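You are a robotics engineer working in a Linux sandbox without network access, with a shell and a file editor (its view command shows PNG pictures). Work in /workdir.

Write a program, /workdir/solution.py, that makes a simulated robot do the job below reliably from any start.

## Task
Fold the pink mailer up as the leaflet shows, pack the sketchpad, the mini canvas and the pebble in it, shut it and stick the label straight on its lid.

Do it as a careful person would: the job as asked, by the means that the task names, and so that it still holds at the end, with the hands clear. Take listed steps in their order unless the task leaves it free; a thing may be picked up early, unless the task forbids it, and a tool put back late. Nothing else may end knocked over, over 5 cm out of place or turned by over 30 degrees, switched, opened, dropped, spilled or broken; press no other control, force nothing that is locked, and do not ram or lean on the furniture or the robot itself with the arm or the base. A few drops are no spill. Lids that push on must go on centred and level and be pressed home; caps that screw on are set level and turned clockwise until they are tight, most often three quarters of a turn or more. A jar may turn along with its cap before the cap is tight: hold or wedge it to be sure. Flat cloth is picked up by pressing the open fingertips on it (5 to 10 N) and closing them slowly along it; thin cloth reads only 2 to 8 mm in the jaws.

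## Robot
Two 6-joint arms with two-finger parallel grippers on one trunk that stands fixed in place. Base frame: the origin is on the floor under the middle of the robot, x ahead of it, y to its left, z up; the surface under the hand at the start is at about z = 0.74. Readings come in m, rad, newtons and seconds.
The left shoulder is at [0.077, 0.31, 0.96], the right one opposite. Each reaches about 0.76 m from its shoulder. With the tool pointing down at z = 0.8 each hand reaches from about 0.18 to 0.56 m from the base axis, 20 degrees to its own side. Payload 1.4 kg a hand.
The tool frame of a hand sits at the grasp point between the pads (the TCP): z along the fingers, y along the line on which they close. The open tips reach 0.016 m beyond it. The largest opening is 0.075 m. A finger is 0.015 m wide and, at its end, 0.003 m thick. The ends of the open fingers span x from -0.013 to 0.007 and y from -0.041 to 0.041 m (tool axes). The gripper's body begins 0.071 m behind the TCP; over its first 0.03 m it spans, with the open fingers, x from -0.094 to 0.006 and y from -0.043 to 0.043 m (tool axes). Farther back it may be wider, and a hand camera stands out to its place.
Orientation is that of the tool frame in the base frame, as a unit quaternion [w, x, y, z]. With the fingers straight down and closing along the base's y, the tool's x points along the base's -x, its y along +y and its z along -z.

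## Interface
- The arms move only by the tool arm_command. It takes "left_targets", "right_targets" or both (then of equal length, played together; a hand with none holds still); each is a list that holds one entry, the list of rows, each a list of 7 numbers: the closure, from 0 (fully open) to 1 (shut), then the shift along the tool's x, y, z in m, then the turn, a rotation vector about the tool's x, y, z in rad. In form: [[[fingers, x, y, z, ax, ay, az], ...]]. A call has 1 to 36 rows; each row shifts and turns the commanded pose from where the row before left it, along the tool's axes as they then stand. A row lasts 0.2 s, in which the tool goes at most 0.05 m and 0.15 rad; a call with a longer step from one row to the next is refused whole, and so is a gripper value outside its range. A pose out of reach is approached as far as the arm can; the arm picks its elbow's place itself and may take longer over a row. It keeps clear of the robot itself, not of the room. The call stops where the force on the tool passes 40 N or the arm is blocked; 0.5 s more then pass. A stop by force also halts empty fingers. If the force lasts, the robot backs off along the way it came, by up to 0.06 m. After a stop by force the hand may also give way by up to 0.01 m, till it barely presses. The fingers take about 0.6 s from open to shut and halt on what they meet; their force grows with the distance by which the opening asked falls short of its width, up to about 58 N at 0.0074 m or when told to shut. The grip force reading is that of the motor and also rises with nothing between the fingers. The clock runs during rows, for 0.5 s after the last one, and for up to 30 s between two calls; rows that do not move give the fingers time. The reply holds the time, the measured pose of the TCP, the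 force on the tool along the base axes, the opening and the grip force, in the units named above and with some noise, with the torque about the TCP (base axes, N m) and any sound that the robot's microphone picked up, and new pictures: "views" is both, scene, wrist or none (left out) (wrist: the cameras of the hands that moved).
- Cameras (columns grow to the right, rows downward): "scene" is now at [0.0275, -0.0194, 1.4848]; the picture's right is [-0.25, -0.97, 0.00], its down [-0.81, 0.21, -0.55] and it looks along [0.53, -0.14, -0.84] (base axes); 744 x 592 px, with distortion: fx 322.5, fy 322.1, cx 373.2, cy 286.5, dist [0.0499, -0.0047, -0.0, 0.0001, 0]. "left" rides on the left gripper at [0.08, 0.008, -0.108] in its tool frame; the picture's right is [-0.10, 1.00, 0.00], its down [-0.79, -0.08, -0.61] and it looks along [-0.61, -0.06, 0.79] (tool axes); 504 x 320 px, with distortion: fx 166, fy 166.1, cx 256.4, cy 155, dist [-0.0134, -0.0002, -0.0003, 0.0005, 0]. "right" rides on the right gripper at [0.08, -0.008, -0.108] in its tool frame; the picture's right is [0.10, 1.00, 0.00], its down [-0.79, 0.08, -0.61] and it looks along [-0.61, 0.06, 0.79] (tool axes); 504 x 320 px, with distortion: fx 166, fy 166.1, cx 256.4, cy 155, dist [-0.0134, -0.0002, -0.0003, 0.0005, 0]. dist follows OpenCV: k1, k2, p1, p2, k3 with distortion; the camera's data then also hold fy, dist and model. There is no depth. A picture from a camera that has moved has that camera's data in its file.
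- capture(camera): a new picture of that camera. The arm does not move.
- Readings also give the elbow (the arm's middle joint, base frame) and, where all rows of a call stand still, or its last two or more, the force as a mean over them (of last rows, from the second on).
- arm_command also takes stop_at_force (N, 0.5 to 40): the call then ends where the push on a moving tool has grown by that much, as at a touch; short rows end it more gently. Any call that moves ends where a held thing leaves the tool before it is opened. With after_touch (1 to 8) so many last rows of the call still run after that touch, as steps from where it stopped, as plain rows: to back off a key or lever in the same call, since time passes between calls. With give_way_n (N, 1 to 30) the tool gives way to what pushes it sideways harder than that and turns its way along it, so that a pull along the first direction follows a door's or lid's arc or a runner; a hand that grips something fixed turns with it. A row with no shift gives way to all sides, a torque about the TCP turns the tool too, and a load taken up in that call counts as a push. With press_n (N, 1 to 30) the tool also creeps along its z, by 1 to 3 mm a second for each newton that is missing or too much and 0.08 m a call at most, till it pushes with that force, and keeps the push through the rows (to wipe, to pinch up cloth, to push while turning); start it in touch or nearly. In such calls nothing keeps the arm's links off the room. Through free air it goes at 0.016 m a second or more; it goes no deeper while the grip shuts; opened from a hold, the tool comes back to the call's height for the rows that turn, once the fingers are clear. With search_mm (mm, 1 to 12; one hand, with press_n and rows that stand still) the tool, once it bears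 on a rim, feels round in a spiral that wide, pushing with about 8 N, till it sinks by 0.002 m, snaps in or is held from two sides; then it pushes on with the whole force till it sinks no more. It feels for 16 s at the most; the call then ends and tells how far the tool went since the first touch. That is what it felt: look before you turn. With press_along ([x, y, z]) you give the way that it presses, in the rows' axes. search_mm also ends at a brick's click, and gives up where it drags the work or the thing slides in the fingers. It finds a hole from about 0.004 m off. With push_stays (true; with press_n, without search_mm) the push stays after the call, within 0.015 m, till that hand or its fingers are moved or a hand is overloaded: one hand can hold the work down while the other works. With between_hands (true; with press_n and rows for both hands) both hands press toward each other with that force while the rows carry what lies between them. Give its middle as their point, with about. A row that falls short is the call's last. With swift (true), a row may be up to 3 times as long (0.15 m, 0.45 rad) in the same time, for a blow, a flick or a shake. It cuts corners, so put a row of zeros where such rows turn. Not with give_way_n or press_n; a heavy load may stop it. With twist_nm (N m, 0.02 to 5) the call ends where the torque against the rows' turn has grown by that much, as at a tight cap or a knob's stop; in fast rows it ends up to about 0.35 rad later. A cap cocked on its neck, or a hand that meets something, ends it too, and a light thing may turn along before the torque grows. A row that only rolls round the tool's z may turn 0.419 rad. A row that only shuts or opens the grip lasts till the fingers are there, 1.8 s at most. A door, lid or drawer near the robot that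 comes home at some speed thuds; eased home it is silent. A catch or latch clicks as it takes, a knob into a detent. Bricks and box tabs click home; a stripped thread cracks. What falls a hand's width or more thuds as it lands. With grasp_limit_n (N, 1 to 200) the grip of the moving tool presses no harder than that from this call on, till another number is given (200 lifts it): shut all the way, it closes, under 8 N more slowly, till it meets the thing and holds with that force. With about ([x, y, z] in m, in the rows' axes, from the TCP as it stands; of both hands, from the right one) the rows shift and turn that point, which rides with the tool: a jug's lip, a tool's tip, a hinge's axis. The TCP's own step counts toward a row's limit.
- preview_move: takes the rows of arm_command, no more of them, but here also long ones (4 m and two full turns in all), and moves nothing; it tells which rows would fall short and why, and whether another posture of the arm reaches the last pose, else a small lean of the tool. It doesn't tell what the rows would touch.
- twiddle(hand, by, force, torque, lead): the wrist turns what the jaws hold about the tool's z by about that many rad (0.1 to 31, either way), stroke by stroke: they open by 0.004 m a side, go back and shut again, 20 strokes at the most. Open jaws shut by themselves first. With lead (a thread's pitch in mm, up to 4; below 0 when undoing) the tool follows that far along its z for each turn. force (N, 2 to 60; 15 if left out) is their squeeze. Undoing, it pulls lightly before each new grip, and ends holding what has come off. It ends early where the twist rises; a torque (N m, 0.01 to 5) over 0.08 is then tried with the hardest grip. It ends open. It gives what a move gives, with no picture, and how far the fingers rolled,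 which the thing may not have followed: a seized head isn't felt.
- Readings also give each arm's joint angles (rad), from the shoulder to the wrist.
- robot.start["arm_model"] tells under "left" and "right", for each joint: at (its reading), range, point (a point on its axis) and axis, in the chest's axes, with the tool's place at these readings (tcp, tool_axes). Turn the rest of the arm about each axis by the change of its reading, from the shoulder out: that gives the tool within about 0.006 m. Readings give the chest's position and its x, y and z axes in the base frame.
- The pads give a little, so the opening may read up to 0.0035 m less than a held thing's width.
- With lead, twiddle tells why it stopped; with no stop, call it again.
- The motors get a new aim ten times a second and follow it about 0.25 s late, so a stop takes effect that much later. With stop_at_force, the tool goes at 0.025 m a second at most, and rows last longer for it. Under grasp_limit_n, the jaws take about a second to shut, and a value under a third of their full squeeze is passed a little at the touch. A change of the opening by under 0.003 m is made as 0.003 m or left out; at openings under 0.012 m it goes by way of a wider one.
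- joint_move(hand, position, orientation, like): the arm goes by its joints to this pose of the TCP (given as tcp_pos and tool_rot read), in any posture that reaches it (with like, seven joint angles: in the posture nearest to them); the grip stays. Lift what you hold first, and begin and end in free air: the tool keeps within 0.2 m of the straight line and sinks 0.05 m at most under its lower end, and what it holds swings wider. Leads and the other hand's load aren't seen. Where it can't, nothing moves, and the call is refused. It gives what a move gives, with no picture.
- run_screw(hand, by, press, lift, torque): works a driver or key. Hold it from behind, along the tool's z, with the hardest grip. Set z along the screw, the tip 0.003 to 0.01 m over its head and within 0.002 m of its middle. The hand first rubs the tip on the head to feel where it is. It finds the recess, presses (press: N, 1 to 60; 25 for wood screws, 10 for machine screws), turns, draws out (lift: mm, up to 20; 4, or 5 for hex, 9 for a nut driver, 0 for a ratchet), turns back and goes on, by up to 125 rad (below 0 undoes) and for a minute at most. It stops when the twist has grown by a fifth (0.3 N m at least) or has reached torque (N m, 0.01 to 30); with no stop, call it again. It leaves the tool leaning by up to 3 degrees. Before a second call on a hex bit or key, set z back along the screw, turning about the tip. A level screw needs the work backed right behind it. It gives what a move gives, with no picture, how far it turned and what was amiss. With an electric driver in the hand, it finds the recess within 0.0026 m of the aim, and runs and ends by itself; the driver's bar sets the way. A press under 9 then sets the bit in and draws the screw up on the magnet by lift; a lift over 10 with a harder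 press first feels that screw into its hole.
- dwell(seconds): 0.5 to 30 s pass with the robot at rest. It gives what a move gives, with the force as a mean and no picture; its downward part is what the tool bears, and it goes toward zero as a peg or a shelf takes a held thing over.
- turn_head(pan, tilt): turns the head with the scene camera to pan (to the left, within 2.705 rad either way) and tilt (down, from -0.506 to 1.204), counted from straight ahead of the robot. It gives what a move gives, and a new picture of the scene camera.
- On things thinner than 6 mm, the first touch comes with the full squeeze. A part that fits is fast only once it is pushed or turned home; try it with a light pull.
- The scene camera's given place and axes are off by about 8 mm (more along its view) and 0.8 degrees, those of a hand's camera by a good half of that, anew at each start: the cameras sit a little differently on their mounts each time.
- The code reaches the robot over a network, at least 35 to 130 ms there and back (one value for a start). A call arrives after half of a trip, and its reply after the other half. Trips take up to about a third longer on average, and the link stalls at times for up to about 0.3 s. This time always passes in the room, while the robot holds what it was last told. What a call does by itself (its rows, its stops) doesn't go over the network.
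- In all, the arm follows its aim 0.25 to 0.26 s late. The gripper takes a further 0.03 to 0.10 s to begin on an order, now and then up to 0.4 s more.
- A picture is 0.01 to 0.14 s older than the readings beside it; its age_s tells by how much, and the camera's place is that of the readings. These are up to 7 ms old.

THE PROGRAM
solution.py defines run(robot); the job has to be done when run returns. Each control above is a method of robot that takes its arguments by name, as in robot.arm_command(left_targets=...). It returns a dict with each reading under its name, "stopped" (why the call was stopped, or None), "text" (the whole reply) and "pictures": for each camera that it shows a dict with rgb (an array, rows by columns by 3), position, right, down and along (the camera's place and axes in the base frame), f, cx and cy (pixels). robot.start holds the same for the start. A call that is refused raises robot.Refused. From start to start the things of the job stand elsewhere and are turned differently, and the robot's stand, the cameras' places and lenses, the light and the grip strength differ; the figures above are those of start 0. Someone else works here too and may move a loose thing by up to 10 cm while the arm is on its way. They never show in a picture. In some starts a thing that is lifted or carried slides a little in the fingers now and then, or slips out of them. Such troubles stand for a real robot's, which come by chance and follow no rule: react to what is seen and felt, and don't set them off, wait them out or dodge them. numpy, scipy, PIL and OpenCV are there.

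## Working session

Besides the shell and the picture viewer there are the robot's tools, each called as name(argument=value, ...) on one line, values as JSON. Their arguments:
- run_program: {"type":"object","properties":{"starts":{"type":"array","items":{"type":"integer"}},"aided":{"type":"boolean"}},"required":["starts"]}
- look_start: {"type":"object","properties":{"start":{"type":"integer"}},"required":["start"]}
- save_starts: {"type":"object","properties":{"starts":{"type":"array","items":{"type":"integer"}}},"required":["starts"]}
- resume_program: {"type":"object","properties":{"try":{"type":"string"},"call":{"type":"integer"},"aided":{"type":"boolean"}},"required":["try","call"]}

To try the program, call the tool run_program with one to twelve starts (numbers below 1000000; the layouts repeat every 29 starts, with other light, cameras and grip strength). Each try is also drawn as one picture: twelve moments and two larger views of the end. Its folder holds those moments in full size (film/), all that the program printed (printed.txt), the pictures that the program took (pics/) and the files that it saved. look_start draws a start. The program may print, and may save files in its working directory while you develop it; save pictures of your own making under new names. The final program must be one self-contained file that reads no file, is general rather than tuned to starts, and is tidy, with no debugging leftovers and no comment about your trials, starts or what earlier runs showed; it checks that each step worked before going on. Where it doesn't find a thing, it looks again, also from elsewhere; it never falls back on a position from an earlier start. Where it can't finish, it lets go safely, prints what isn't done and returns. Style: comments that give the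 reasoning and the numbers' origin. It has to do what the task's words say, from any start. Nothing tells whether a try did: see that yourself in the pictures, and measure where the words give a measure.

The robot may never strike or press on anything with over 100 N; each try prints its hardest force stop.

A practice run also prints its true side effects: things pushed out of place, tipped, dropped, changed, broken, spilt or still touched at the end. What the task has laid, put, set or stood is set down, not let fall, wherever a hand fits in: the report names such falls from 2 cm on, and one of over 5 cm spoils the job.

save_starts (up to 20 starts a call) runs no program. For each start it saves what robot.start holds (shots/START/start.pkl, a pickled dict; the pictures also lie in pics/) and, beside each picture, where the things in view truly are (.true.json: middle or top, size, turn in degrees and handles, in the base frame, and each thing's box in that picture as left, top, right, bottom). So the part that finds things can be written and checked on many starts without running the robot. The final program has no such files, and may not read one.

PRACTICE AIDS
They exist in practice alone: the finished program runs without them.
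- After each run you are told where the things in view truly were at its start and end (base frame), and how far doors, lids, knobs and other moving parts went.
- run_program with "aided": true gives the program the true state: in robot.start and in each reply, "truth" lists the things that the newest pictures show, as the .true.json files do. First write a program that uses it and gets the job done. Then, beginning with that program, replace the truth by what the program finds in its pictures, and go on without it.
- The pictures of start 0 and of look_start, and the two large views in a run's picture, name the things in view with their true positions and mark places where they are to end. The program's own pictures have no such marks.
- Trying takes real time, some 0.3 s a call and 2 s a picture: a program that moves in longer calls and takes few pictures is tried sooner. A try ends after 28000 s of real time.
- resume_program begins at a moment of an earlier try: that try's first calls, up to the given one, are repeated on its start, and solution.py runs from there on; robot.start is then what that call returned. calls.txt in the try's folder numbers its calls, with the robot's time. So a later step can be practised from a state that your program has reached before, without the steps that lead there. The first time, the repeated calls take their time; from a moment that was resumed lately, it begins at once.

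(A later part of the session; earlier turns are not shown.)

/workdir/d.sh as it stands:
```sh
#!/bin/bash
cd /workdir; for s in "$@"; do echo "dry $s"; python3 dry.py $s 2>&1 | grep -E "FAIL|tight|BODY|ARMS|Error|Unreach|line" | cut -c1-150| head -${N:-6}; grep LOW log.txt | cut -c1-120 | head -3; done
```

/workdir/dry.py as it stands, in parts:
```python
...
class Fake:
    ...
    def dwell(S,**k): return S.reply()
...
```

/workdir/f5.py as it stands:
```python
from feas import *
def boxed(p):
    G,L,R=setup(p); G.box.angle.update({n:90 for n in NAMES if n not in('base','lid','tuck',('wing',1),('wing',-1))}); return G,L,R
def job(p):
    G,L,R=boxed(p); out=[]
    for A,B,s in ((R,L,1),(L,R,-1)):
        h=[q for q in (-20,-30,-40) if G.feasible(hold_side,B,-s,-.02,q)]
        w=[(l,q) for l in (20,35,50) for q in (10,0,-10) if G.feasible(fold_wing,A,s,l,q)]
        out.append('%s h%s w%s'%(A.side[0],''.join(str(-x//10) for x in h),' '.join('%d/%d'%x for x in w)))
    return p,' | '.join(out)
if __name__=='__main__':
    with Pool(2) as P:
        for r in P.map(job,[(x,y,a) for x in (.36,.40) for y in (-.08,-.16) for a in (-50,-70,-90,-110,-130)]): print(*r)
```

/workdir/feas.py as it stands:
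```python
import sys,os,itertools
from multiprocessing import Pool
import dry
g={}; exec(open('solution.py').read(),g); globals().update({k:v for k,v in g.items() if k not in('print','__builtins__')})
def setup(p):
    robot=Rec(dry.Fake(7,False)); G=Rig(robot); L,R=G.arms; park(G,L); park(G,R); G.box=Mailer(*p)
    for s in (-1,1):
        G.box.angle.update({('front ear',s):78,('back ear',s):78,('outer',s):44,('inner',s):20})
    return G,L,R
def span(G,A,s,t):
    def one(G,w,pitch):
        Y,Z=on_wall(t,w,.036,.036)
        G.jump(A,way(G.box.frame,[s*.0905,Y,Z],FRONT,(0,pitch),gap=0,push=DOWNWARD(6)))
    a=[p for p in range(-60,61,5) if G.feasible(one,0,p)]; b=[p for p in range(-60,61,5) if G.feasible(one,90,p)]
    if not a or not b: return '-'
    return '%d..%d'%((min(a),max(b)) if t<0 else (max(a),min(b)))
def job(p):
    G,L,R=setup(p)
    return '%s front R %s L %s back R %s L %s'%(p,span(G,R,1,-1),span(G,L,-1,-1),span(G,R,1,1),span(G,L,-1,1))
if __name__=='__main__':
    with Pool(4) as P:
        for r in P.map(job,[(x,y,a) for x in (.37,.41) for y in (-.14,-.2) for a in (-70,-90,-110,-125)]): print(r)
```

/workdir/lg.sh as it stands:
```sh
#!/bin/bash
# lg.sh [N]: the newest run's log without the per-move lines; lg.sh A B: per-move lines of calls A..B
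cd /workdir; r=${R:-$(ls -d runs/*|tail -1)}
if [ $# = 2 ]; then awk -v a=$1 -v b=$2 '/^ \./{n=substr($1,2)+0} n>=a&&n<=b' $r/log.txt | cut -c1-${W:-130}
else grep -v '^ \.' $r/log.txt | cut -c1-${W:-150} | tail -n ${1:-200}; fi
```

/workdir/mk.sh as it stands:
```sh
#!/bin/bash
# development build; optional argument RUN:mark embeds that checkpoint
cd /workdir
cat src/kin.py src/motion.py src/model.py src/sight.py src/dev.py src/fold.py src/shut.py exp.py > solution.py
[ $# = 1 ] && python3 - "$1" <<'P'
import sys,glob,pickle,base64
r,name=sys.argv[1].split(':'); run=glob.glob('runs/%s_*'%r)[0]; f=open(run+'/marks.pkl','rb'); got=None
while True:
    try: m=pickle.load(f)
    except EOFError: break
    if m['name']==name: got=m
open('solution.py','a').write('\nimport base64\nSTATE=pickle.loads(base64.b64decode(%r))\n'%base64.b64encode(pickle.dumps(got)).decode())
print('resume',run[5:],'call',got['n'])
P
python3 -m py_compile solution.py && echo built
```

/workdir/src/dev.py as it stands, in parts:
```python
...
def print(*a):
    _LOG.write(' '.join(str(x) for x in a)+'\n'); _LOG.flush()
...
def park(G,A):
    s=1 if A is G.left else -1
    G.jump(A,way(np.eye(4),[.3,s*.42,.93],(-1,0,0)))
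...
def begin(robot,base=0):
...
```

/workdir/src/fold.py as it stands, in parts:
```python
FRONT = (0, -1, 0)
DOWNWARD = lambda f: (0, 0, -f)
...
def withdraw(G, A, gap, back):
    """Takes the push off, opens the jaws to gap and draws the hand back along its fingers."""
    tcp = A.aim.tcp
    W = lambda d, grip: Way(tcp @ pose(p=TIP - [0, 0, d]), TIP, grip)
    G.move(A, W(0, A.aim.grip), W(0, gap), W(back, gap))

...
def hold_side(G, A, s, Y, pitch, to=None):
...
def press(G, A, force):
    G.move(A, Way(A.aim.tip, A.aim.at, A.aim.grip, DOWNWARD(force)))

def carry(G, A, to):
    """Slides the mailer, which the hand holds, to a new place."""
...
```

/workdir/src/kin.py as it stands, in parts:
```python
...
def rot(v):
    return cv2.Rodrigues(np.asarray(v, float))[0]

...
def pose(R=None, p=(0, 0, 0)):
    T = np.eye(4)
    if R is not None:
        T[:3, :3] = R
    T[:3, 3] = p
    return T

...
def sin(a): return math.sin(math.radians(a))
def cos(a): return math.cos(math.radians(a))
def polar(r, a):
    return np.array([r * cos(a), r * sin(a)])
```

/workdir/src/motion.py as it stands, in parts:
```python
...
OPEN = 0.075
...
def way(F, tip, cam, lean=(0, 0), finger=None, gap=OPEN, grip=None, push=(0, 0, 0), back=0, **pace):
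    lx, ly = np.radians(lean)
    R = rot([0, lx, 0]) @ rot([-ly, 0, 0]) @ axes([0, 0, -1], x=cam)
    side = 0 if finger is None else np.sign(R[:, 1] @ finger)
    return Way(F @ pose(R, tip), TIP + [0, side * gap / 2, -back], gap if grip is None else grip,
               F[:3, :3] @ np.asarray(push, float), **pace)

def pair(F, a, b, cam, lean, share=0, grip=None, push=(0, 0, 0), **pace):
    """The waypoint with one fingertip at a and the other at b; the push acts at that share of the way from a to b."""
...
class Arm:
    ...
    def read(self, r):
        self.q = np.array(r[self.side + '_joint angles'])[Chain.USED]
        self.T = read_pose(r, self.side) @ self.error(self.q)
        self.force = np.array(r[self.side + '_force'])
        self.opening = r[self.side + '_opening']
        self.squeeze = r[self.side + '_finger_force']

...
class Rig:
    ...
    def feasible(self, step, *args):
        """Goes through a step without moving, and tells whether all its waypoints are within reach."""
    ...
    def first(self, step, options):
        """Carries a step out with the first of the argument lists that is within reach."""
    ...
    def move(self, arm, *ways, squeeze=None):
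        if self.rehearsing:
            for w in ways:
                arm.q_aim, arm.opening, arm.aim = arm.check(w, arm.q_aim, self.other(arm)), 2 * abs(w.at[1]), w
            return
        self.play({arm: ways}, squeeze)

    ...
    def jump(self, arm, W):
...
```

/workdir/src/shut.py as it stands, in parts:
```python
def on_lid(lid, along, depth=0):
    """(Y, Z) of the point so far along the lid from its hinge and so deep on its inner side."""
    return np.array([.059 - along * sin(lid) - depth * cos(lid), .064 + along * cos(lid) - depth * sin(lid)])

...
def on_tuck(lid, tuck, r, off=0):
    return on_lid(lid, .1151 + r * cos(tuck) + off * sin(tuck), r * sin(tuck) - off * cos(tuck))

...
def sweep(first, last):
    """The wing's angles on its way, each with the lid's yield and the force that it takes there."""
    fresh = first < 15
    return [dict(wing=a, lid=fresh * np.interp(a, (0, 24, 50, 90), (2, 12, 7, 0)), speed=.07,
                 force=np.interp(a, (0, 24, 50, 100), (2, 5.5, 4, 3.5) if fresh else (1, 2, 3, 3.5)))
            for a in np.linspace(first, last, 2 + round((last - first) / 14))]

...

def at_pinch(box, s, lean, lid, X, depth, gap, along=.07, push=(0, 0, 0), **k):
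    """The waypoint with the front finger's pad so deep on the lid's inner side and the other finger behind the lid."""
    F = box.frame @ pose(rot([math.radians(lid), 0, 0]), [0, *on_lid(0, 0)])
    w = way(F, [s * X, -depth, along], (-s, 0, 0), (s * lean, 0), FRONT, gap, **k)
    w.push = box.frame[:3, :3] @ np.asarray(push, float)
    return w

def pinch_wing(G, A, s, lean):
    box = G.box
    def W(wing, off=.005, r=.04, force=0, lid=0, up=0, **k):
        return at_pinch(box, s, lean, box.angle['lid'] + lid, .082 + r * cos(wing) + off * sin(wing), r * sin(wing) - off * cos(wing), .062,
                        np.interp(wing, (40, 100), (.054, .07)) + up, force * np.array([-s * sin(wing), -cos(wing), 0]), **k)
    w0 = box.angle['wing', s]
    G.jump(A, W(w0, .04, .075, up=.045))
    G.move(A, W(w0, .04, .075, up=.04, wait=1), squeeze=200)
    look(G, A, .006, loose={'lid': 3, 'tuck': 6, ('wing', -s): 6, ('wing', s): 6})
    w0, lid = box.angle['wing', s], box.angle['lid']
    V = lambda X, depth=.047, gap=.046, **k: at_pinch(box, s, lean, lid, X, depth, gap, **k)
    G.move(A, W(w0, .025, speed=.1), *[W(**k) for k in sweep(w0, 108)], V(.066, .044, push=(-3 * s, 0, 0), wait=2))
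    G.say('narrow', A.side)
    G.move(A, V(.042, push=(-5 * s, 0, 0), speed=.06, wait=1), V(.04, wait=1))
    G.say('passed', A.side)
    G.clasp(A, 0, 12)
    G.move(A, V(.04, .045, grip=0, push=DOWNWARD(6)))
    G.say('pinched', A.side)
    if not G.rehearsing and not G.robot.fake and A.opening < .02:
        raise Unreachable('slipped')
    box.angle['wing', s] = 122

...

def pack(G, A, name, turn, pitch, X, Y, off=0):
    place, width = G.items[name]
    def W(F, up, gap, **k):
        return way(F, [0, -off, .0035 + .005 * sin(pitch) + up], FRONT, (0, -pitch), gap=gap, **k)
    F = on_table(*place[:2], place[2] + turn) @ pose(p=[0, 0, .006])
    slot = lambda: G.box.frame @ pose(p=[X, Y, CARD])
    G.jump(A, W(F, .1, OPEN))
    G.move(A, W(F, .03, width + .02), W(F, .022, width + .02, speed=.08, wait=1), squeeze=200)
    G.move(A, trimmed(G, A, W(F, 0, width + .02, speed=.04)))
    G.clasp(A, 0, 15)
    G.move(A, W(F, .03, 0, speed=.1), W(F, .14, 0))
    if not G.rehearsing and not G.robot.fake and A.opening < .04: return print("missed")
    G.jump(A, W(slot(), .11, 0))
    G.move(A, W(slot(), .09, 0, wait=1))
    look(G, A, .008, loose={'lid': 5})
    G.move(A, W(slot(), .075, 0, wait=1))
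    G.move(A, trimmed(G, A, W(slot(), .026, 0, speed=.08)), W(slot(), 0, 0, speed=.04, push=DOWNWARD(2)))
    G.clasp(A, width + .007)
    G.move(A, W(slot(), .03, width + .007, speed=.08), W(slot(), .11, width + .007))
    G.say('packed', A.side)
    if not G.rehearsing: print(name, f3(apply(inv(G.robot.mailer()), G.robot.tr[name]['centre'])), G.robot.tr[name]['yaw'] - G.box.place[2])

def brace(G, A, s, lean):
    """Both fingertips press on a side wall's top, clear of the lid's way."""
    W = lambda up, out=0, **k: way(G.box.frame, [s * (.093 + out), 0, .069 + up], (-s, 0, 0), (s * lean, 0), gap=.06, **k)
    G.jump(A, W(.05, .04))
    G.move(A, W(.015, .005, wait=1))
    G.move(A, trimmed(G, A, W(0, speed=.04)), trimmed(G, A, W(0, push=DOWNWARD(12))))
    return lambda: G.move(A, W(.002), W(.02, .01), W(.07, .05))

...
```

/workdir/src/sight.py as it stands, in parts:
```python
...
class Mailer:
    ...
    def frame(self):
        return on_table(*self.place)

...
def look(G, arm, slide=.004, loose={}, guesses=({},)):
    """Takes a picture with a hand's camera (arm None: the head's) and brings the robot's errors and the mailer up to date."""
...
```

```bash
cd /workdir; W=170 ./lg.sh | tail -n +6; ./lg.sh 25 25; ./lg.sh 42 66 | grep '^ \.'
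```

```text
tuck rest L=1 RLW=-1 m=[442 -184 741]/-81.0/0
fold_wing ['left', -1, 50]
look24 l  89/20 dm[-3 6 1] d[0 0 0][-0 0 -0][-2 -1 -2] q[-17 3 1 25 -5 -1] lid=2(1) tuck=63 Rw=-3(-1)
wing L=-4 LLW=136 TF=55 m=[412 -148 742]/-77.0/0
look28 l  75/23 dm[-2 6 0] d[0 0 0][-0 0 0][1 0 -0] q[-17 3 1 25 -5 -1] lid=1(-1) Lw=67(69)
MARK wing1 309
hold_side ['left', -1, -0.025, -35, (0.41, -0.1, -93)]
look34 l  153/46 dm[-3 7 1] d[-0 0 -1][0 -0 -0][-1 1 0] q[-16 2 2 26 -4 -1] lid=-0(-1) tuck=56(55) Lw=69(69)
pinch_wing ['right', 1, 40]
look41 r  91/22 dm[-3 8 1] d[-2 1 2][-0 0 -0][-2 1 -0] q[7 0 1 -9 -12 -18] lid=-1(-1) tuck=53 Lw=69(73) Rw=-1(-1)
narrow L=-1 LLW=75 RLW=117 TF=55 m=[411 -107 743]/-95.0/1
passed LLW=73 RLW=126 TF=54 m=[411 -107 742]/-95.0/0
pinched LLW=73 RLW=127 TF=54 m=[412 -107 741]/-95.0/0
MARK pinched 327
lower_lid ['right', 1, 40, 35, -10]
look51 l BAD 57/73 dm[2 4 12] d[-0 -0 -1][1 -0 -0][-0 -2 2] q[-17 2 1 26 -4 -1] lid=-1(2) tuck=53(42) Lw=69(53) Rw=122(160)
pushed LLW=102 RLW=172 TF=42 m=[395 -111 742]/-97.0/0
lowered L=49 LLW=103 RLW=172 TF=42 m=[395 -113 741]/-98.0/0
let L=22 LLW=80 RLW=116 TF=43 m=[331 -223 777]/-127.0/19
seventy L=22 LLW=80 RLW=116 TF=43 m=[331 -223 777]/-127.0/19
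rest L=22 LLW=80 RLW=116 TF=43 m=[331 -223 777]/-127.0/19
MARK lowered 342
brace ['right', 1, 25]
push_tuck ['left', -0.025, -1, -35]
look70 l BAD 1/68 dm[126 326 -123] d[0 0 -0][-0 -0 -0][-0 0 0] q[-17 2 1 26 -4 -1] lid=45(20) tuck=53(43) Rw=88(102)
bent L=20 RLW=102 TF=43 m=[284 -426 742]/30.0/19
entered L=20 RLW=102 TF=43 m=[284 -426 742]/30.0/19
shut L=20 RLW=102 TF=43 m=[284 -426 742]/31.0/19
left L=20 RLW=102 TF=43 m=[284 -426 742]/31.0/19
end L=20 LLW=76 RLW=102 TF=43 m=[284 -426 742]/31.0/19
MARK end 360
real 294
 .25 l [-59 31 127] e [9 13 17] [3 -3 1] F [-2 -1 1] g0.0/42  
wing L=-4 LLW=136 TF=55 m=[412 -148 742]/-77.0/0
 .42 r [56 14 133] e [-3 -3 -1] [-1 0 0] F [1 2 -1] g46.0/1  
 .44 r [31 13 135] e [-2 1 0] [0 0 -0] F [1 0 1] g46.0/1  
 .46 r [31 13 135] e [-2 2 0] [0 0 -1] F [-1 1 0] g45.0/11  
 .47 r [33 14 133] e [0 1 -2] [0 -1 -0] F [-3 -1 5] g45.0/10  
 .49 l [-106 -20 139] e [-0 0 -1] [0 0 -0] F [0 1 -0] g34.8/0  
 .50 l [-155 17 152] e [-3 1 2] [1 0 1] F [-1 -3 0] g34.8/0  
 .52 l [-84 32 138] e [6 -1 3] [0 -1 -1] F [-2 -0 -0] g0.0/43  
 .54 l [-83 -13 87] e [6 -3 3] [-0 -1 -1] F [-1 0 0] g0.0/43  
 .54 r [35 -0 74] e [8 6 -3] [2 -2 -2] F [4 -1 9] g8.2/35  
 .56 l [-69 -1 119] e [-5 -4 -8] [-1 2 0] F [-0 -1 -1] g0.0/43  
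 .57 r [15 -15 134] e [1 1 -0] [0 -0 -0] F [-0 -0 0] g60.2/0  
 .59 l [-176 -72 81] e [-3 -13 -16] [-3 2 0] F [1 1 0] g0.0/43  
 .61 l [-269 -46 157] e [-1 -2 -4] [-1 0 0] F [-0 1 -1] g0.0/43  
 .63 l [-497 -409 189] e [-2 3 -1] [0 0 -0] F [-1 2 -1] g0.0/43  
 .64 r [-17 56 190] e [0 1 -0] [0 -0 -0] F [-0 1 -1] g60.4/0  
 .65 r [200 105 123] e [1 -3 4] [-1 -0 0] F [-0 1 1] g60.4/0  
 .66 r [217 138 83] e [-1 1 -1] [-0 0 0] F [-0 -1 1] g60.4/0  
```

```bash
cd /workdir
python3 - <<'P'
s=open('src/shut.py').read()
a=s.index('def pinch_wing'); b=s.index('def pack')
s=s[:a]+'''def pinch_wing(G, A, s, lean, tight=.014):
    box = G.box
    def W(wing, off=.005, r=.04, force=0, lid=0, up=0, **k):
        return at_pinch(box, s, lean, box.angle['lid'] + lid, .082 + r * cos(wing) + off * sin(wing), r * sin(wing) - off * cos(wing), .062,
                        np.interp(wing, (40, 100), (.054, .064)) + up, force * np.array([-s * sin(wing), -cos(wing), 0]), **k)
    w0 = box.angle['wing', s]
    G.jump(A, W(w0, .04, .075, up=.045))
    G.move(A, W(w0, .04, .075, up=.04, wait=1), squeeze=200)
    look(G, A, .006, loose={'lid': 3, 'tuck': 6, ('wing', -s): 6, ('wing', s): 6})
    w0, lid = box.angle['wing', s], box.angle['lid']
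    V = lambda X, depth, gap, along=.064, **k: at_pinch(box, s, lean, lid, X, depth, gap, along, **k)
    G.move(A, W(w0, .025, speed=.1), *[W(**k) for k in sweep(w0, 108)], V(.066, .042, .046, push=(-3 * s, 0, 0), wait=1),
           V(.048, .037, .038, push=(-6 * s, 0, 0), speed=.06, wait=1))
    G.say('narrow', A.side)
    G.move(A, V(.042, tight - .0015, tight, push=(-3 * s, 0, 0), speed=.05, wait=2))
    G.say('pinched', A.side)
    G.move(A, V(.05, .036, .046, speed=.08), V(.062, .064, OPEN, speed=.1), V(.1, .064, OPEN, .08), V(.14, .064, OPEN, .11, wait=1))
    G.say('rest', A.side)
    box.angle['wing', s] = 92

def pinch_tuck(G, A, s, lean, X=.03):
    box = G.box
    def W(tuck, off=.003, r=.042, force=0, lid=0, gap=.062, **k):
        return at_pinch(box, s, lean, box.angle['lid'] + lid, X, r * sin(tuck) - off * cos(tuck), gap,
                        .1151 + r * cos(tuck) + off * sin(tuck), force * np.array([0, -cos(tuck), -sin(tuck)]), **k)
    t0 = box.angle['tuck']
    G.jump(A, W(t0, .04))
    G.move(A, W(t0, .035, wait=1), squeeze=200)
    G.move(A, W(t0, .012, speed=.1), *[W(a, force=f, lid=l, speed=.07) for a, f, l in ((t0 + 5, 1, 2), (80, 3, 6), (100, 4, 4), (120, 6, 0))],
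           W(135, force=8, gap=.04, speed=.06, wait=1))
    G.say('narrow', A.side)
    V = lambda depth, gap, along=.075, **k: at_pinch(box, s, lean, box.angle['lid'], X, depth, gap, along, **k)
    G.move(A, V(.015, .018, .078, push=DOWNWARD(5), speed=.06), V(.002, .004, grip=0, wait=3))
    G.say('pinched', A.side)
    G.move(A, V(.03, .04, .085, speed=.08), V(.045, .06, .115, speed=.08), V(.045, .06, .16, wait=1))
    G.say('rest', A.side)
    box.angle['tuck'] = 100

'''+s[b:]
open('src/shut.py','w').write(s)
P
cat > exp.py <<'E'
@guarded
def run(robot):
    G=begin(robot); L,R=G.arms; G.quiet=True
    let=G.first(hold_side,[(L,-1,-.025,p,(.41,-.1,-93)) for p in (-35,-30,-40)])
    G.first(pinch_tuck,[(R,1,a) for a in (25,40,10)])
    park(G,R); G.say('parked'); G.mark('tuck')
    G.first(pinch_wing,[(R,1,a) for a in (40,)])
    park(G,R); G.say('parked'); let(); park(G,L); G.say('end')
E
./mk.sh 054:wing1; timeout 200 ./d.sh 7; grep -v '^ \.' log.txt | grep -v ' m='
```

```text
resume 054_start7 call 309
built
dry 7
hold_side ['left', -1, -0.025, -35, (0.41, -0.1, -93)]
pinch_tuck ['right', 1, 25]
MARK tuck 325
pinch_wing ['right', 1, 40]
MARK end 338
real 0
```

resume_program(try="054_start7", call=309, aided=true)

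```text
start 7: the program ran to its end; ended at 547 s after 31 calls; force stops 0; side effects: none; picture: runs/055_start7/film.png
truly, at the start (base frame, m): pink mailer middle [0.429, -0.146, 0.741], turned -77.0 degrees; sketchpad middle [0.447, 0.382, 0.754], turned -40.0 degrees; pink mailer inside top [0.433, -0.145, 0.743], turned -77.0 degrees; mini canvas middle [0.537, 0.363, 0.754], turned -124.0 degrees; pebble middle [0.487, 0.3, 0.755], turned 52.0 degrees; label middle [0.614, 0.251, 0.821], turned -128.0 degrees; pink mailer left front ear middle [0.316, -0.053, 0.741], turned to -0.0 degrees (shut 90.0, open 0.0); pink mailer left wall top middle [0.394, 0.01, 0.741], turned to 0.0 degrees (shut 90.0, open 0.0); pink mailer left inner wall middle [0.386, 0.043, 0.741], turned to 0.0 degrees (shut 90.0, open 0.0); pink mailer left outer wall middle [0.401, -0.024, 0.741], turned to -0.0 degrees (shut 90.0, open 0.0); pink mailer front wall middle [0.341, -0.166, 0.741], turned to 0.0 degrees (shut 90.0, open 0.0); pink mailer left back ear middle [0.49, -0.013, 0.741], turned to 0.0 degrees (shut 90.0, open 0.0); pink mailer back wall middle [0.518, -0.126, 0.741], turned to -0.0 degrees (shut 90.0, open 0.0); pink mailer right front ear middle [0.368, -0.279, 0.741], turned to -0.0 degrees (shut 90.0, open 0.0); pink mailer left lid wing middle [0.581, -0.003, 0.741], turned to 0.0 degrees (shut 90.0, open 0.0); pink mailer right outer wall middle [0.457, -0.268, 0.741], turned to -0.0 degrees (shut 90.0, open 0.0)
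truly, at the end (base frame, m): pink mailer middle [0.414, -0.105, 0.741], turned -96.0 degrees; sketchpad middle [0.447, 0.382, 0.754], turned -40.0 degrees; pink mailer inside top [0.418, -0.105, 0.743], turned -96.0 degrees; mini canvas middle [0.537, 0.363, 0.754], turned -124.0 degrees; pebble middle [0.487, 0.3, 0.755], turned 52.0 degrees; label middle [0.614, 0.251, 0.821], turned -128.0 degrees; folded white t-shirt middle [0.437, -0.57, 0.771], turned -89.0 degrees; folded teal t-shirt middle [0.447, -0.565, 0.75], turned -91.0 degrees; pink mailer right lid wing middle [0.442, -0.19, 0.863], turned to 90.1 degrees (shut 90.0, open 0.0); pink mailer right wall top middle [0.404, -0.195, 0.804], turned to 91.3 degrees (shut 90.0, open 0.0); pink mailer right outer wall middle [0.404, -0.198, 0.773], turned to 89.6 degrees (shut 90.0, open 0.0); pink mailer right inner wall middle [0.405, -0.191, 0.773], turned to 88.1 degrees (shut 90.0, open 0.0); small grey board middle [0.559, 0.294, 0.743], turned -128.0 degrees; pink mailer tuck flap middle [0.449, -0.109, 0.926], turned to 76.0 degrees (shut 90.0, open 0.0); pink mailer lid middle [0.474, -0.111, 0.862], turned to -1.0 degrees (shut 90.0, open 0.0); pink mailer front wall middle [0.355, -0.099, 0.773], turned to 89.4 degrees (shut 90.0, open 0.0)
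truly, parts that move: pink mailer left front ear turns from 90 (shut) to 0 (open) degrees: -0 at the start, -0 to 89.8 on the way, 89.5 at the end; pink mailer left wall top turns from 90 (shut) to 0 (open) degrees: 0 at the start, 0 to 87.3 on the way, 86.8 at the end; pink mailer left inner wall turns from 90 (shut) to 0 (open) degrees: 0 at the start, 0 to 93.7 on the way, 92.5 at the end; pink mailer left outer wall turns from 90 (shut) to 0 (open) degrees: -0 at the start, -0 to 90.3 on the way, 89.6 at the end; pink mailer front wall turns from 90 (shut) to 0 (open) degrees: 0 at the start, 0 to 89.4 on the way, 89.4 at the end; pink mailer left back ear turns from 90 (shut) to 0 (open) degrees: 0 at the start, 0 to 0 on the way, 0 at the end; pink mailer back wall turns from 90 (shut) to 0 (open) degrees: -0 at the start, -0 to 89.8 on the way, 89.7 at the end; pink mailer right front ear turns from 90 (shut) to 0 (open) degrees: -0 at the start, -0 to 89.8 on the way, 89.5 at the end
```

```bash
cd /workdir; W=150 ./lg.sh 5 80
```

```text
 .5 l [-97 -29 40] e [-1 -1 -0] [0 0 -0] F [-1 -0 0] g8.7/56  
 .6 l [-97 -31 40] e [-0 1 -0] [0 0 -0] F [1 1 -0] g8.7/56  
 .7 l [-96 -33 37] e [1 -2 -3] [-0 -0 -0] F [1 -1 6] g8.7/56  
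pinch_tuck ['right', 1, 25]
 .8 r [25 76 238] e [2 0 2] [1 0 0] F [1 -2 -1] g34.8/0  
 .9 r [24 42 232] e [1 -0 0] [0 -0 0] F [1 1 1] g61.7/0  
 .10 r [28 47 148] e [5 21 -4] [5 -1 -1] F [-0 -1 2] g40.1/1  
narrow L=-8 LLW=69 RLW=-1 TF=148 m=[413 -108 741]/-94.0/0
 .12 r [26 55 142] e [3 -0 3] [-1 -0 -0] F [0 -0 3] g7.4/53  
pinched L=1 LLW=68 RLW=-1 TF=172 m=[413 -108 741]/-94.0/0
 .14 r [23 14 224] e [-1 1 -0] [-0 0 -0] F [1 0 0] g60.0/0  
rest L=-1 LLW=68 RLW=-1 TF=93 m=[413 -108 742]/-94.0/0
 .16 r [318 -88 188] e [-1 2 -2] [-0 0 -0] F [-0 2 -0] g60.0/0  
parked L=-1 LLW=68 TF=93 m=[413 -108 742]/-94.0/0
MARK tuck 326
pinch_wing ['right', 1, 40]
 .18 r [149 133 165] e [2 -1 3] [1 -0 0] F [-1 -4 -0] g60.0/0  
 .19 r [148 102 157] e [-0 0 -0] [0 -0 0] F [1 1 1] g63.1/0  
look20 r  86/26 dm[-3 8 1] d[-2 1 2][-0 0 -0][-0 2 -0] q[6 0 1 -9 -12 -18] lid=-1(-1) tuck=93(93) Lw=69(68) Rw=-2(-1)
 .21 r [31 24 133] e [-9 0 4] [0 2 0] F [2 2 -1] g37.8/2  
narrow L=-1 LLW=68 RLW=139 TF=90 m=[411 -107 743]/-95.0/1
 .23 r [28 49 133] e [-6 2 4] [0 1 0] F [1 0 1] g13.7/0  
pinched L=-2 LLW=67 RLW=167 TF=77 m=[411 -107 743]/-95.0/1
 .25 r [134 -0 176] e [0 -1 1] [0 -0 -0] F [-0 -1 0] g74.9/0  
rest L=-1 LLW=67 RLW=90 m=[411 -107 742]/-95.0/0
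 .27 r [321 -80 188] e [-0 3 -2] [-0 0 0] F [-1 1 0] g74.9/0  
parked L=-1 LLW=67 TF=77 m=[411 -107 742]/-95.0/0
 .29 l [-93 -33 139] e [0 0 -1] [-0 0 -0] F [0 -0 -1] g34.8/0  
 .30 l [-512 -165 189] e [-2 3 -1] [-0 0 0] F [-1 2 0] g34.8/0  
end L=-1 RLW=90 TF=76 m=[414 -105 741]/-96.0/0
MARK end 340
real 160
```

```bash
cd /workdir
cat > f9.py <<'E'
from f5 import *
def job(p):
    out=[]
    for k,s in ((0,-1),(1,1)):
        G,L,R=boxed(p); A,B=G.arms[k],G.arms[1-k]; G.box.angle['tuck']=55
        def held(G,q,l,w):
            G.box.angle['wing',s]=w; hold_side(G,B,-s,-.025,q); pinch_wing(G,A,s,l)
        o=[''.join(str(l//10) for l in (30,40,50) if G.feasible(held,-35,l,w)) for w in (0,65)]
        out.append('%s flat %s pre %s'%(A.side[0],*o))
    return p,' | '.join(out)
if __name__=='__main__':
    with Pool(2) as P:
        for r in P.map(job,[(x,y,a) for x in (.37,.40,.43) for y in (-.03,-.09,-.15) for a in (-86,-93,-100,-107)]): print(*r)
E
python3 f9.py
```

```text
(0.37, -0.03, -86) l flat  pre  | r flat 345 pre 345
(0.37, -0.03, -93) l flat 345 pre 345 | r flat 345 pre 345
(0.37, -0.03, -100) l flat 345 pre 345 | r flat  pre 
(0.37, -0.03, -107) l flat  pre 345 | r flat  pre 
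(0.37, -0.09, -86) l flat  pre  | r flat 34 pre 345
(0.37, -0.09, -93) l flat  pre  | r flat 345 pre 345
(0.37, -0.09, -100) l flat 345 pre 345 | r flat 345 pre 345
(0.37, -0.09, -107) l flat  pre 345 | r flat 45 pre 45
(0.37, -0.15, -86) l flat  pre  | r flat  pre 345
(0.37, -0.15, -93) l flat  pre  | r flat 34 pre 345
(0.37, -0.15, -100) l flat  pre  | r flat 345 pre 345
(0.37, -0.15, -107) l flat  pre 345 | r flat 345 pre 345
(0.4, -0.03, -86) l flat  pre  | r flat 345 pre 345
(0.4, -0.03, -93) l flat 345 pre 345 | r flat 345 pre 345
(0.4, -0.03, -100) l flat  pre 345 | r flat  pre 
(0.4, -0.03, -107) l flat  pre 345 | r flat  pre 
(0.4, -0.09, -86) l flat  pre  | r flat  pre 345
(0.4, -0.09, -93) l flat  pre  | r flat 345 pre 345
(0.4, -0.09, -100) l flat  pre 345 | r flat 345 pre 345
(0.4, -0.09, -107) l flat  pre 345 | r flat 345 pre 345
(0.4, -0.15, -86) l flat  pre  | r flat  pre 34
(0.4, -0.15, -93) l flat  pre  | r flat 3 pre 345
(0.4, -0.15, -100) l flat  pre  | r flat 345 pre 345
(0.4, -0.15, -107) l flat  pre 345 | r flat 345 pre 345
(0.43, -0.03, -86) l flat  pre  | r flat  pre 345
(0.43, -0.03, -93) l flat 45 pre 345 | r flat 345 pre 345
(0.43, -0.03, -100) l flat  pre 345 | r flat  pre 
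(0.43, -0.03, -107) l flat  pre  | r flat  pre 
(0.43, -0.09, -86) l flat  pre  | r flat  pre 345
(0.43, -0.09, -93) l flat  pre  | r flat 34 pre 345
(0.43, -0.09, -100) l flat  pre 345 | r flat 345 pre 345
(0.43, -0.09, -107) l flat  pre  | r flat 345 pre 345
(0.43, -0.15, -86) l flat  pre  | r flat  pre 3
(0.43, -0.15, -93) l flat  pre  | r flat  pre 345
(0.43, -0.15, -100) l flat  pre  | r flat 345 pre 345
(0.43, -0.15, -107) l flat  pre  | r flat 345 pre 345
```

```bash
cd /workdir && python3 - <<'P'
s=open('src/shut.py').read()
a=s.index('def at_pinch'); b=s.index('def pinch_wing')
s=s[:a]+'''def at_pinch(box, s, lean, twist, lid, X, depth, gap, along, push=(0, 0, 0), **k):
    """The waypoint with the front finger's pad so deep on the lid's inner side and the other finger behind the lid."""
    F = box.frame @ pose(rot([0, 0, math.radians(s * twist)]), [s * X, *on_lid(lid, along, depth)])
    w = way(F, [0, 0, 0], (-s, 0, 0), (s * lean, 0), FRONT, gap, **k)
    w.push = box.frame[:3, :3] @ np.asarray(push, float)
    return w

'''+s[b:]
s=s.replace("at_pinch(box, s, lean, ","at_pinch(box, s, lean, twist, ").replace("lean, twist, twist,","lean, twist,")
s=s.replace("def pinch_wing(G, A, s, lean, tight","def pinch_wing(G, A, s, lean, twist, tight").replace("def pinch_tuck(G, A, s, lean, X","def pinch_tuck(G, A, s, lean, twist, X")
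s=s.replace("""    G.jump(A, W(w0, .04, .075, up=.045))
    G.move(A, W(w0, .04, .075, up=.04, wait=1), squeeze=200)""","""    G.jump(A, W(w0, .015, .085, up=.05))
    G.move(A, W(w0, .015, .085, up=.045, wait=1), squeeze=200)""").replace("G.move(A, W(w0, .025, speed=.1), *[W(**k) for k in sweep(w0, 108)]","G.move(A, W(w0, .022, .07, up=.02), W(w0, .022, speed=.1), *[W(**k) for k in sweep(w0, 108)]")
open('src/shut.py','w').write(s)
P
./mk.sh; cat > f9.py <<'E'
from f5 import *
def job(p):
    out=[]
    for k,s in ((0,-1),(1,1)):
        G,L,R=boxed(p); A,B=G.arms[k],G.arms[1-k]; G.box.angle['tuck']=55
        def held(G,q,l,t):
            hold_side(G,B,-s,-.025,q); pinch_wing(G,A,s,l,t)
        o=[]
        for t in (5,12,19):
            o.append(''.join(str(l//10) for l in (30,40,50) if G.feasible(held,-35,l,t)) or G.why[:4])
        out.append('%s %s'%(A.side[0],'/'.join(o)))
    return p,' | '.join(out)
if __name__=='__main__':
    with Pool(2) as P:
        for r in P.map(job,[(x,y,a) for x in (.37,.40) for y in (-.05,-.1,-.15) for a in (-76,-84,-92,-100,-108)]): print(*r)
E
python3 f9.py
```

```text
built
(0.37, -0.05, -76) l join/join/345 | r righ/righ/righ
(0.37, -0.05, -84) l join/345/345 | r 34/righ/righ
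(0.37, -0.05, -92) l 345/345/34 | r 345/345/3
(0.37, -0.05, -100) l 345/left/left | r 345/345/345
(0.37, -0.05, -108) l left/left/left | r join/345/345
(0.37, -0.1, -76) l join/join/join | r righ/righ/righ
(0.37, -0.1, -84) l join/join/345 | r righ/righ/righ
(0.37, -0.1, -92) l join/345/345 | r 345/3/righ
(0.37, -0.1, -100) l 345/left/left | r 345/345/34
(0.37, -0.1, -108) l left/left/left | r 345/345/345
(0.37, -0.15, -76) l left/join/join | r righ/righ/righ
(0.37, -0.15, -84) l join/join/join | r righ/righ/righ
(0.37, -0.15, -92) l join/join/345 | r 3/righ/righ
(0.37, -0.15, -100) l 345/left/left | r 345/34/3
(0.37, -0.15, -108) l left/left/left | r 345/345/34
(0.4, -0.05, -76) l join/join/345 | r righ/righ/righ
(0.4, -0.05, -84) l join/345/345 | r righ/righ/righ
(0.4, -0.05, -92) l 345/345/left | r 345/3/righ
(0.4, -0.05, -100) l left/left/left | r 345/345/345
(0.4, -0.05, -108) l left/left/left | r join/345/345
(0.4, -0.1, -76) l join/join/join | r righ/righ/righ
(0.4, -0.1, -84) l join/join/345 | r righ/righ/righ
(0.4, -0.1, -92) l join/345/left | r 34/righ/righ
(0.4, -0.1, -100) l left/left/left | r 345/345/3
(0.4, -0.1, -108) l left/left/left | r 345/345/345
(0.4, -0.15, -76) l left/join/join | r righ/righ/righ
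(0.4, -0.15, -84) l left/join/34 | r righ/righ/righ
(0.4, -0.15, -92) l join/345/left | r righ/righ/righ
(0.4, -0.15, -100) l left/left/left | r 34/3/righ
(0.4, -0.15, -108) l left/left/left | r 345/345/34
```

```bash
cd /workdir && python3 - <<'P'
s=open('src/shut.py').read()
a=s.index('def brace')
s=s[:a]+'''def shut_lid(G, A, X, cam, lean):
    """One fingertip on the lid's back and the other on the tuck flap, which it bends till it passes inside the front wall."""
    box = G.box
    def W(lid, tuck, off=0, up=0, force=0, **k):
        pitch = np.interp(lid, (0, 20, 66), (4, 0, -28))
        q = on_tuck(lid, tuck, .042, .002) + [0, up]
        gap = (.042 * sin(tuck) - .002 * cos(tuck) + .002 + off) / cos(lid + pitch)
        return pair(box.frame, np.r_[X, q + polar(gap, -pitch)], np.r_[X, q], (cam, 0, 0), (lean, 0, 0), .5, push=force * np.array([0, -.25, -1]), **k)
    def V(lid, along, pitch, gap=OPEN, off=0, **k):
        p = on_lid(lid, along, -.002 - off)
        return pair(box.frame, np.r_[X, p], np.r_[X, p - polar(gap, -pitch)], (cam, 0, 0), (lean, 0, 0), **k)
    lid, tuck = box.angle['lid'], box.angle['tuck']
    G.jump(A, W(lid, tuck, .015, .045))
    G.move(A, W(lid, tuck, .015, .04, wait=1), squeeze=200)
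    look(G, A, .006, loose={'lid': 3, 'tuck': 6, ('wing', -1): 4, ('wing', 1): 4})
    lid, tuck = box.angle['lid'], box.angle['tuck']
    G.move(A, W(lid, tuck, .015, .012), W(lid, 110, .01, force=2, speed=.06), W(lid + 3, 118, force=3, speed=.06),
           *[W(a, 118, force=4.5, speed=.07) for a in (14, 27)])
    G.say('27', A.side)
    G.move(A, *[W(a, 118, force=4.5, speed=.07) for a in (40, 52)])
    G.say('52', A.side)
    G.move(A, W(65, 118, force=4, speed=.06))
    G.say('65', A.side)
    G.move(A, V(68, .072, -14, .068, push=DOWNWARD(3), speed=.05), V(78, .072, -10, push=DOWNWARD(4), speed=.05))
    G.say('78', A.side)
    G.move(A, V(90, .072, -8, push=DOWNWARD(5), speed=.04), V(90, .072, -8, push=DOWNWARD(12), wait=2))
    G.say('shut', A.side)
    G.move(A, V(90, .072, -8, off=.003, speed=.05), V(90, .072, -8, off=.03, speed=.05), V(90, .072, -8, off=.09))
    G.say('left', A.side)
    box.angle.update({'lid': 90, 'tuck': 90, ('wing', -1): 90, ('wing', 1): 90})
'''
open('src/shut.py','w').write(s)
P
cat > exp.py <<'E'
@guarded
def run(robot):
    G=begin(robot); L,R=G.arms; G.quiet=True
    TW=[(40,t) for t in (12,16,8,20,4)]
    let=G.first(hold_side,[(R,1,-.025,p,(.44,-.18,-80)) for p in (-35,-32)])
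    G.first(fold_tuck,[(L,-1,sl,a) for a in (115,108) for sl in (0,10)])
    park(G,L); carry(G,R,(.375,-.08,-90)); press(G,R,8); G.mark('tuck1')
    G.first(pinch_wing,[(L,-1,*a) for a in TW])
    park(G,L); let(); park(G,R); G.mark('wing1')
    let=G.first(hold_side,[(L,-1,-.025,p,(.385,-.1,-103)) for p in (-35,-30,-40)])
    G.first(pinch_wing,[(R,1,*a) for a in TW])
    park(G,R); G.mark('wing2')
    G.first(pinch_tuck,[(R,1,a,0) for a in (25,40,10)])
    park(G,R); let(); park(G,L); G.mark('tuck2')
    G.first(shut_lid,[(R,.0,c,l) for c in (1,-1) for l in (0,15,30)])
    park(G,R); G.robot.dwell(seconds=3); G.say('end')
E
./mk.sh 052:calibrated; timeout 200 ./d.sh 7; grep -v '^ \.' log.txt | grep -v ' m='
```

```text
resume 052_start7 call 278
built
dry 7
40 r tcp [ 0.443 -0.163  0.98 ] q [0.09 0.28 1.63 1.07 1.17 1.97] wrist [ 0.4  -0.27  1.19] tight
41 r tcp [ 0.448 -0.177  0.887] q [0.09 0.32 1.95 0.64 1.28 2.02] wrist [ 0.39 -0.27  1.1 ] tight
42 r tcp [ 0.439 -0.162  0.888] q [0.09 0.37 1.91 0.71 1.16 1.97] wrist [ 0.4  -0.27  1.09] tight
43 r tcp [ 0.422 -0.158  0.979] q [0.11 0.19 1.75 1.02 1.18 2.  ] wrist [ 0.38 -0.26  1.19] tight
hold_side ['right', 1, -0.025, -35, (0.44, -0.18, -80)]
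fold_tuck ['left', -1, 0, 115]
MARK tuck1 298
pinch_wing ['left', -1, 40, 12]
MARK wing1 309
hold_side ['left', -1, -0.025, -35, (0.385, -0.1, -103)]
pinch_wing ['right', 1, 40, 12]
MARK wing2 324
pinch_tuck ['right', 1, 25, 0]
MARK tuck2 335
  no [0.0, 1, 0] right hand: [ 0.43  -0.116  0.972]
shut_lid ['right', 0.0, 1, 15]
MARK end 352
real 1
```

resume_program(try="052_start7", call=278, aided=true)

```text
start 7: the program ran to its end; ended at 570 s after 80 calls; force stops 0; side effects: none; picture: runs/056_start7/film.png
truly, at the start (base frame, m): pink mailer middle [0.429, -0.146, 0.741], turned -77.0 degrees; sketchpad middle [0.447, 0.382, 0.754], turned -40.0 degrees; pink mailer inside top [0.433, -0.145, 0.743], turned -77.0 degrees; mini canvas middle [0.537, 0.363, 0.754], turned -124.0 degrees; pebble middle [0.487, 0.3, 0.755], turned 52.0 degrees; label middle [0.614, 0.251, 0.821], turned -128.0 degrees; pink mailer left front ear middle [0.316, -0.053, 0.741], turned to -0.0 degrees (shut 90.0, open 0.0); pink mailer left wall top middle [0.394, 0.01, 0.741], turned to 0.0 degrees (shut 90.0, open 0.0); pink mailer left inner wall middle [0.386, 0.043, 0.741], turned to 0.0 degrees (shut 90.0, open 0.0); pink mailer left outer wall middle [0.401, -0.024, 0.741], turned to -0.0 degrees (shut 90.0, open 0.0); pink mailer front wall middle [0.341, -0.166, 0.741], turned to 0.0 degrees (shut 90.0, open 0.0); pink mailer left back ear middle [0.49, -0.013, 0.741], turned to 0.0 degrees (shut 90.0, open 0.0); pink mailer back wall middle [0.518, -0.126, 0.741], turned to -0.0 degrees (shut 90.0, open 0.0); pink mailer right front ear middle [0.368, -0.279, 0.741], turned to -0.0 degrees (shut 90.0, open 0.0); pink mailer left lid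 wing middle [0.581, -0.003, 0.741], turned to 0.0 degrees (shut 90.0, open 0.0); pink mailer right outer wall middle [0.457, -0.268, 0.741], turned to -0.0 degrees (shut 90.0, open 0.0)
truly, at the end (base frame, m): pink mailer middle [0.394, -0.167, 0.741], turned -81.0 degrees; sketchpad middle [0.447, 0.382, 0.754], turned -40.0 degrees; pink mailer inside top [0.398, -0.166, 0.743], turned -81.0 degrees; mini canvas middle [0.537, 0.363, 0.754], turned -124.0 degrees; pebble middle [0.487, 0.3, 0.755], turned 52.0 degrees; label middle [0.614, 0.251, 0.821], turned -128.0 degrees; pink mailer right lid wing middle [0.428, -0.244, 0.855], turned to 90.9 degrees (shut 90.0, open 0.0); pink mailer right wall top middle [0.409, -0.256, 0.804], turned to 91.4 degrees (shut 90.0, open 0.0); pink mailer right outer wall middle [0.409, -0.259, 0.773], turned to 89.6 degrees (shut 90.0, open 0.0); pink mailer right inner wall middle [0.408, -0.252, 0.773], turned to 87.9 degrees (shut 90.0, open 0.0); folded white t-shirt middle [0.437, -0.57, 0.771], turned -89.0 degrees; pink mailer tuck flap middle [0.397, -0.166, 0.925], turned to 54.7 degrees (shut 90.0, open 0.0); folded teal t-shirt middle [0.447, -0.565, 0.75], turned -91.0 degrees; pink mailer front wall middle [0.336, -0.176, 0.773], turned to 89.5 degrees (shut 90.0, open 0.0); pink mailer lid middle [0.437, -0.16, 0.86], turned to 14.0 degrees (shut 90.0, open 0.0); small grey board middle [0.559, 0.294, 0.743], turned -128.0 degrees
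truly, parts that move: pink mailer left front ear turns from 90 (shut) to 0 (open) degrees: -0 at the start, -0 to 89.8 on the way, 89.5 at the end; pink mailer left wall top turns from 90 (shut) to 0 (open) degrees: 0 at the start, 0 to 87 on the way, 86.5 at the end; pink mailer left inner wall turns from 90 (shut) to 0 (open) degrees: 0 at the start, 0 to 93.8 on the way, 93.7 at the end; pink mailer left outer wall turns from 90 (shut) to 0 (open) degrees: -0 at the start, -0 to 90.3 on the way, 89.6 at the end; pink mailer front wall turns from 90 (shut) to 0 (open) degrees: 0 at the start, 0 to 89.5 on the way, 89.5 at the end; pink mailer left back ear turns from 90 (shut) to 0 (open) degrees: 0 at the start, 0 to 0 on the way, 0 at the end; pink mailer back wall turns from 90 (shut) to 0 (open) degrees: -0 at the start, -0 to 91.2 on the way, 91.1 at the end; pink mailer right front ear turns from 90 (shut) to 0 (open) degrees: -0 at the start, -0 to 89.9 on the way, 89.5 at the end
```

```bash
cd /workdir; W=150 ./lg.sh; ./lg.sh 58 90 | grep '^ \.'
```

```text
hold_side ['right', 1, -0.025, -35, (0.44, -0.18, -80)]
look3 r  147/38 dm[-2 6 -0] d[-0 0 1][0 0 -0][-0 2 -0] q[4 -2 0 -3 -12 -18] lid=1(0) tuck=-1(-1) Rw=0(-1)
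fold_tuck ['left', -1, 0, 115]
look9 l  168/24 dm[-1 6 1] d[0 -0 -1][0 0 -0][-1 2 0] q[-17 3 1 24 -5 -2] lid=1 tuck=0 Rw=-2(-1)
tuck RLW=-1 TF=109 m=[442 -184 742]/-81.0/0
tuck rest L=1 RLW=-1 m=[441 -184 741]/-81.0/0
MARK tuck1 300
pinch_wing ['left', -1, 40, 12]
look25 l  87/13 dm[-4 7 0] d[0 -0 -0][-0 0 -0][-3 -3 -1] q[-17 3 1 25 -5 -1] lid=2(1) tuck=62 Lw=1(0) Rw=-2(-1)
narrow L=1 LLW=141 RLW=-1 TF=55 m=[377 -92 742]/-91.0/0
pinched L=-3 LLW=167 TF=38 m=[378 -90 742]/-92.0/0
rest LLW=90 RLW=-1 TF=42 m=[378 -90 741]/-92.0/0
MARK wing1 312
hold_side ['left', -1, -0.025, -35, (0.385, -0.1, -103)]
look37 l  108/64 dm[-5 5 1] d[-0 0 -1][0 -0 -0][-1 -1 0] q[-16 3 1 25 -4 -1] lid=1(-0) tuck=62(42) Lw=90(90)
pinch_wing ['right', 1, 40, 12]
look44 r  82/16 dm[-4 6 1] d[-1 1 1][-0 -0 -0][-1 2 -0] q[6 -1 1 -6 -11 -18] lid=0(-0) tuck=62 Lw=90(88) Rw=-2(-1)
narrow LLW=88 RLW=142 TF=43 m=[388 -105 742]/-105.0/0
pinched L=-3 LLW=88 RLW=170 TF=38 m=[389 -105 742]/-104.0/0
rest LLW=88 RLW=91 TF=42 m=[389 -106 741]/-104.0/0
MARK wing2 329
pinch_tuck ['right', 1, 40, 0]
narrow L=5 LLW=87 RLW=91 TF=90 m=[402 -98 741]/-100.0/0
pinched LLW=87 RLW=91 TF=91 m=[402 -98 741]/-100.0/0
rest L=15 LLW=85 RLW=91 TF=72 m=[393 -105 741]/-104.0/0
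MARK tuck2 340
shut_lid ['right', 0.0, 1, 15]
look65 r  90/30 dm[-2 4 -0] d[-0 0 1][-0 0 -0][3 -2 -1] q[7 1 -1 -5 -11 -18] lid=4(-1) tuck=94(54) Lw=90(85) Rw=91(91)
27 L=2 LLW=85 RLW=91 TF=54 m=[355 -95 741]/-106.0/0
52 L=16 LLW=85 RLW=91 TF=66 m=[353 -94 741]/-106.0/0
65 L=26 LLW=85 RLW=91 TF=88 m=[355 -95 741]/-106.0/0
78 L=17 LLW=85 RLW=91 TF=88 m=[356 -95 741]/-105.0/0
shut L=31 LLW=86 RLW=91 TF=88 m=[358 -95 754]/-105.0/12
left L=17 LLW=87 RLW=91 TF=55 m=[341 -92 741]/-103.0/0
end L=14 RLW=91 TF=55 m=[394 -167 741]/-81.0/0
MARK end 358
real 184
 .58 r [25 4 224] e [-0 0 -0] [-0 -0 -1] F [1 0 -0] g59.5/0  
 .60 r [327 -15 186] e [-1 -1 -4] [-1 0 -0] F [-0 0 -0] g59.5/0  
 .61 l [-95 -34 139] e [-1 0 -1] [-0 -0 -0] F [2 -0 -1] g34.8/0  
 .62 l [-485 -221 188] e [-2 1 -2] [-0 0 0] F [-0 0 -1] g34.8/0  
 .63 r [-7 38 219] e [-1 -2 3] [0 0 0] F [1 -2 -0] g59.5/0  
 .64 r [-5 39 213] e [1 -0 1] [-0 0 0] F [-1 1 2] g59.5/0  
 .66 r [1 32 129] e [4 -5 -6] [-1 -1 0] F [0 1 1] g42.4/0  
 .68 r [1 20 113] e [3 3 11] [2 -1 -0] F [-1 -1 11] g45.8/15  
 .70 r [-1 14 90] e [1 3 8] [2 -1 -0] F [1 -2 11] g51.7/14  
 .72 r [-2 42 101] e [-0 20 20] [6 0 -1] F [1 0 11] g75.0/0  
 .74 r [-1 50 96] e [1 31 30] [9 -0 -2] F [2 -0 23] g75.0/1  
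 .76 r [-1 35 157] e [1 0 1] [0 0 0] F [0 -0 -1] g75.0/0  
 .78 r [234 -133 185] e [-1 -1 -5] [-1 0 0] F [0 0 -1] g75.0/0  
```

```bash
cd /workdir && python3 - <<'P'
s=open('src/shut.py').read()
a=s.index('def pinch_tuck'); b=s.index('def pack')
s=s[:a]+'''def pinch_tuck(G, A, X, cam, lean):
    box = G.box
    def V(depth, gap, along, lid=0, **k):
        return way(box.frame, [X, *on_lid(box.angle['lid'] + lid, along, depth)], (cam, 0, 0), (lean, 0), FRONT, gap, **k)
    def W(tuck, off=.003, r=.042, force=0, gap=.062, **k):
        return V(r * sin(tuck) - off * cos(tuck), gap, .1151 + r * cos(tuck) + off * sin(tuck), push=force * np.array([0, -cos(tuck), -sin(tuck)]), **k)
    G.jump(A, W(45, .04))
    G.move(A, W(45, .035, wait=1), squeeze=200)
    G.move(A, W(45, .012, speed=.1), *[W(a, force=f, lid=l, speed=.07) for a, f, l in ((55, 1, 2), (80, 3, 6), (100, 4, 4), (120, 6, 0))],
           W(135, force=6, gap=.04, speed=.06, wait=1))
    G.say('narrow', A.side)
    G.move(A, V(.015, .018, .075, push=DOWNWARD(5), speed=.06), V(.002, .004, .07, grip=0, push=DOWNWARD(2), wait=3))
    G.say('pinched', A.side)
    G.move(A, V(.03, .04, .085, speed=.08), V(.045, .06, .115, speed=.08), V(.045, .06, .16, wait=1))
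    G.say('rest', A.side)
    box.angle['tuck'] = 94

'''+s[b:]
s=s.replace("V(.042, tight - .0015, tight, push=(-3 * s, 0, 0), speed=.05, wait=2)","V(.042, tight - .0015, tight, speed=.05, wait=2)")
open('src/shut.py','w').write(s)
P
cat > exp.py <<'E'
@guarded
def run(robot):
    G=begin(robot); L,R=G.arms; G.quiet=True
    G.first(pinch_tuck,[(R,.01,1,a) for a in (15,25,35)])
    withdraw(G,L,.035,.1); park(G,L); G.mark('tuck2')
    G.first(shut_lid,[(R,.0,c,l) for c in (1,-1) for l in (15,25,35)])
    park(G,R); G.robot.dwell(seconds=3); G.say('end')
E
./mk.sh 056:wing2; timeout 200 ./d.sh 7; grep -v '^ \.' log.txt | grep -v ' m='
```

```text
resume 056_start7 call 329
built
dry 7
2 r tcp [ 0.461 -0.138  0.99 ] q [ 0.39  0.66  0.88  1.45  1.39 -0.88] wrist [ 0.45 -0.14  1.24] tight
pinch_tuck ['right', 0.01, 1, 15]
MARK tuck2 339
shut_lid ['right', 0.0, 1, 15]
MARK end 356
real 0
```

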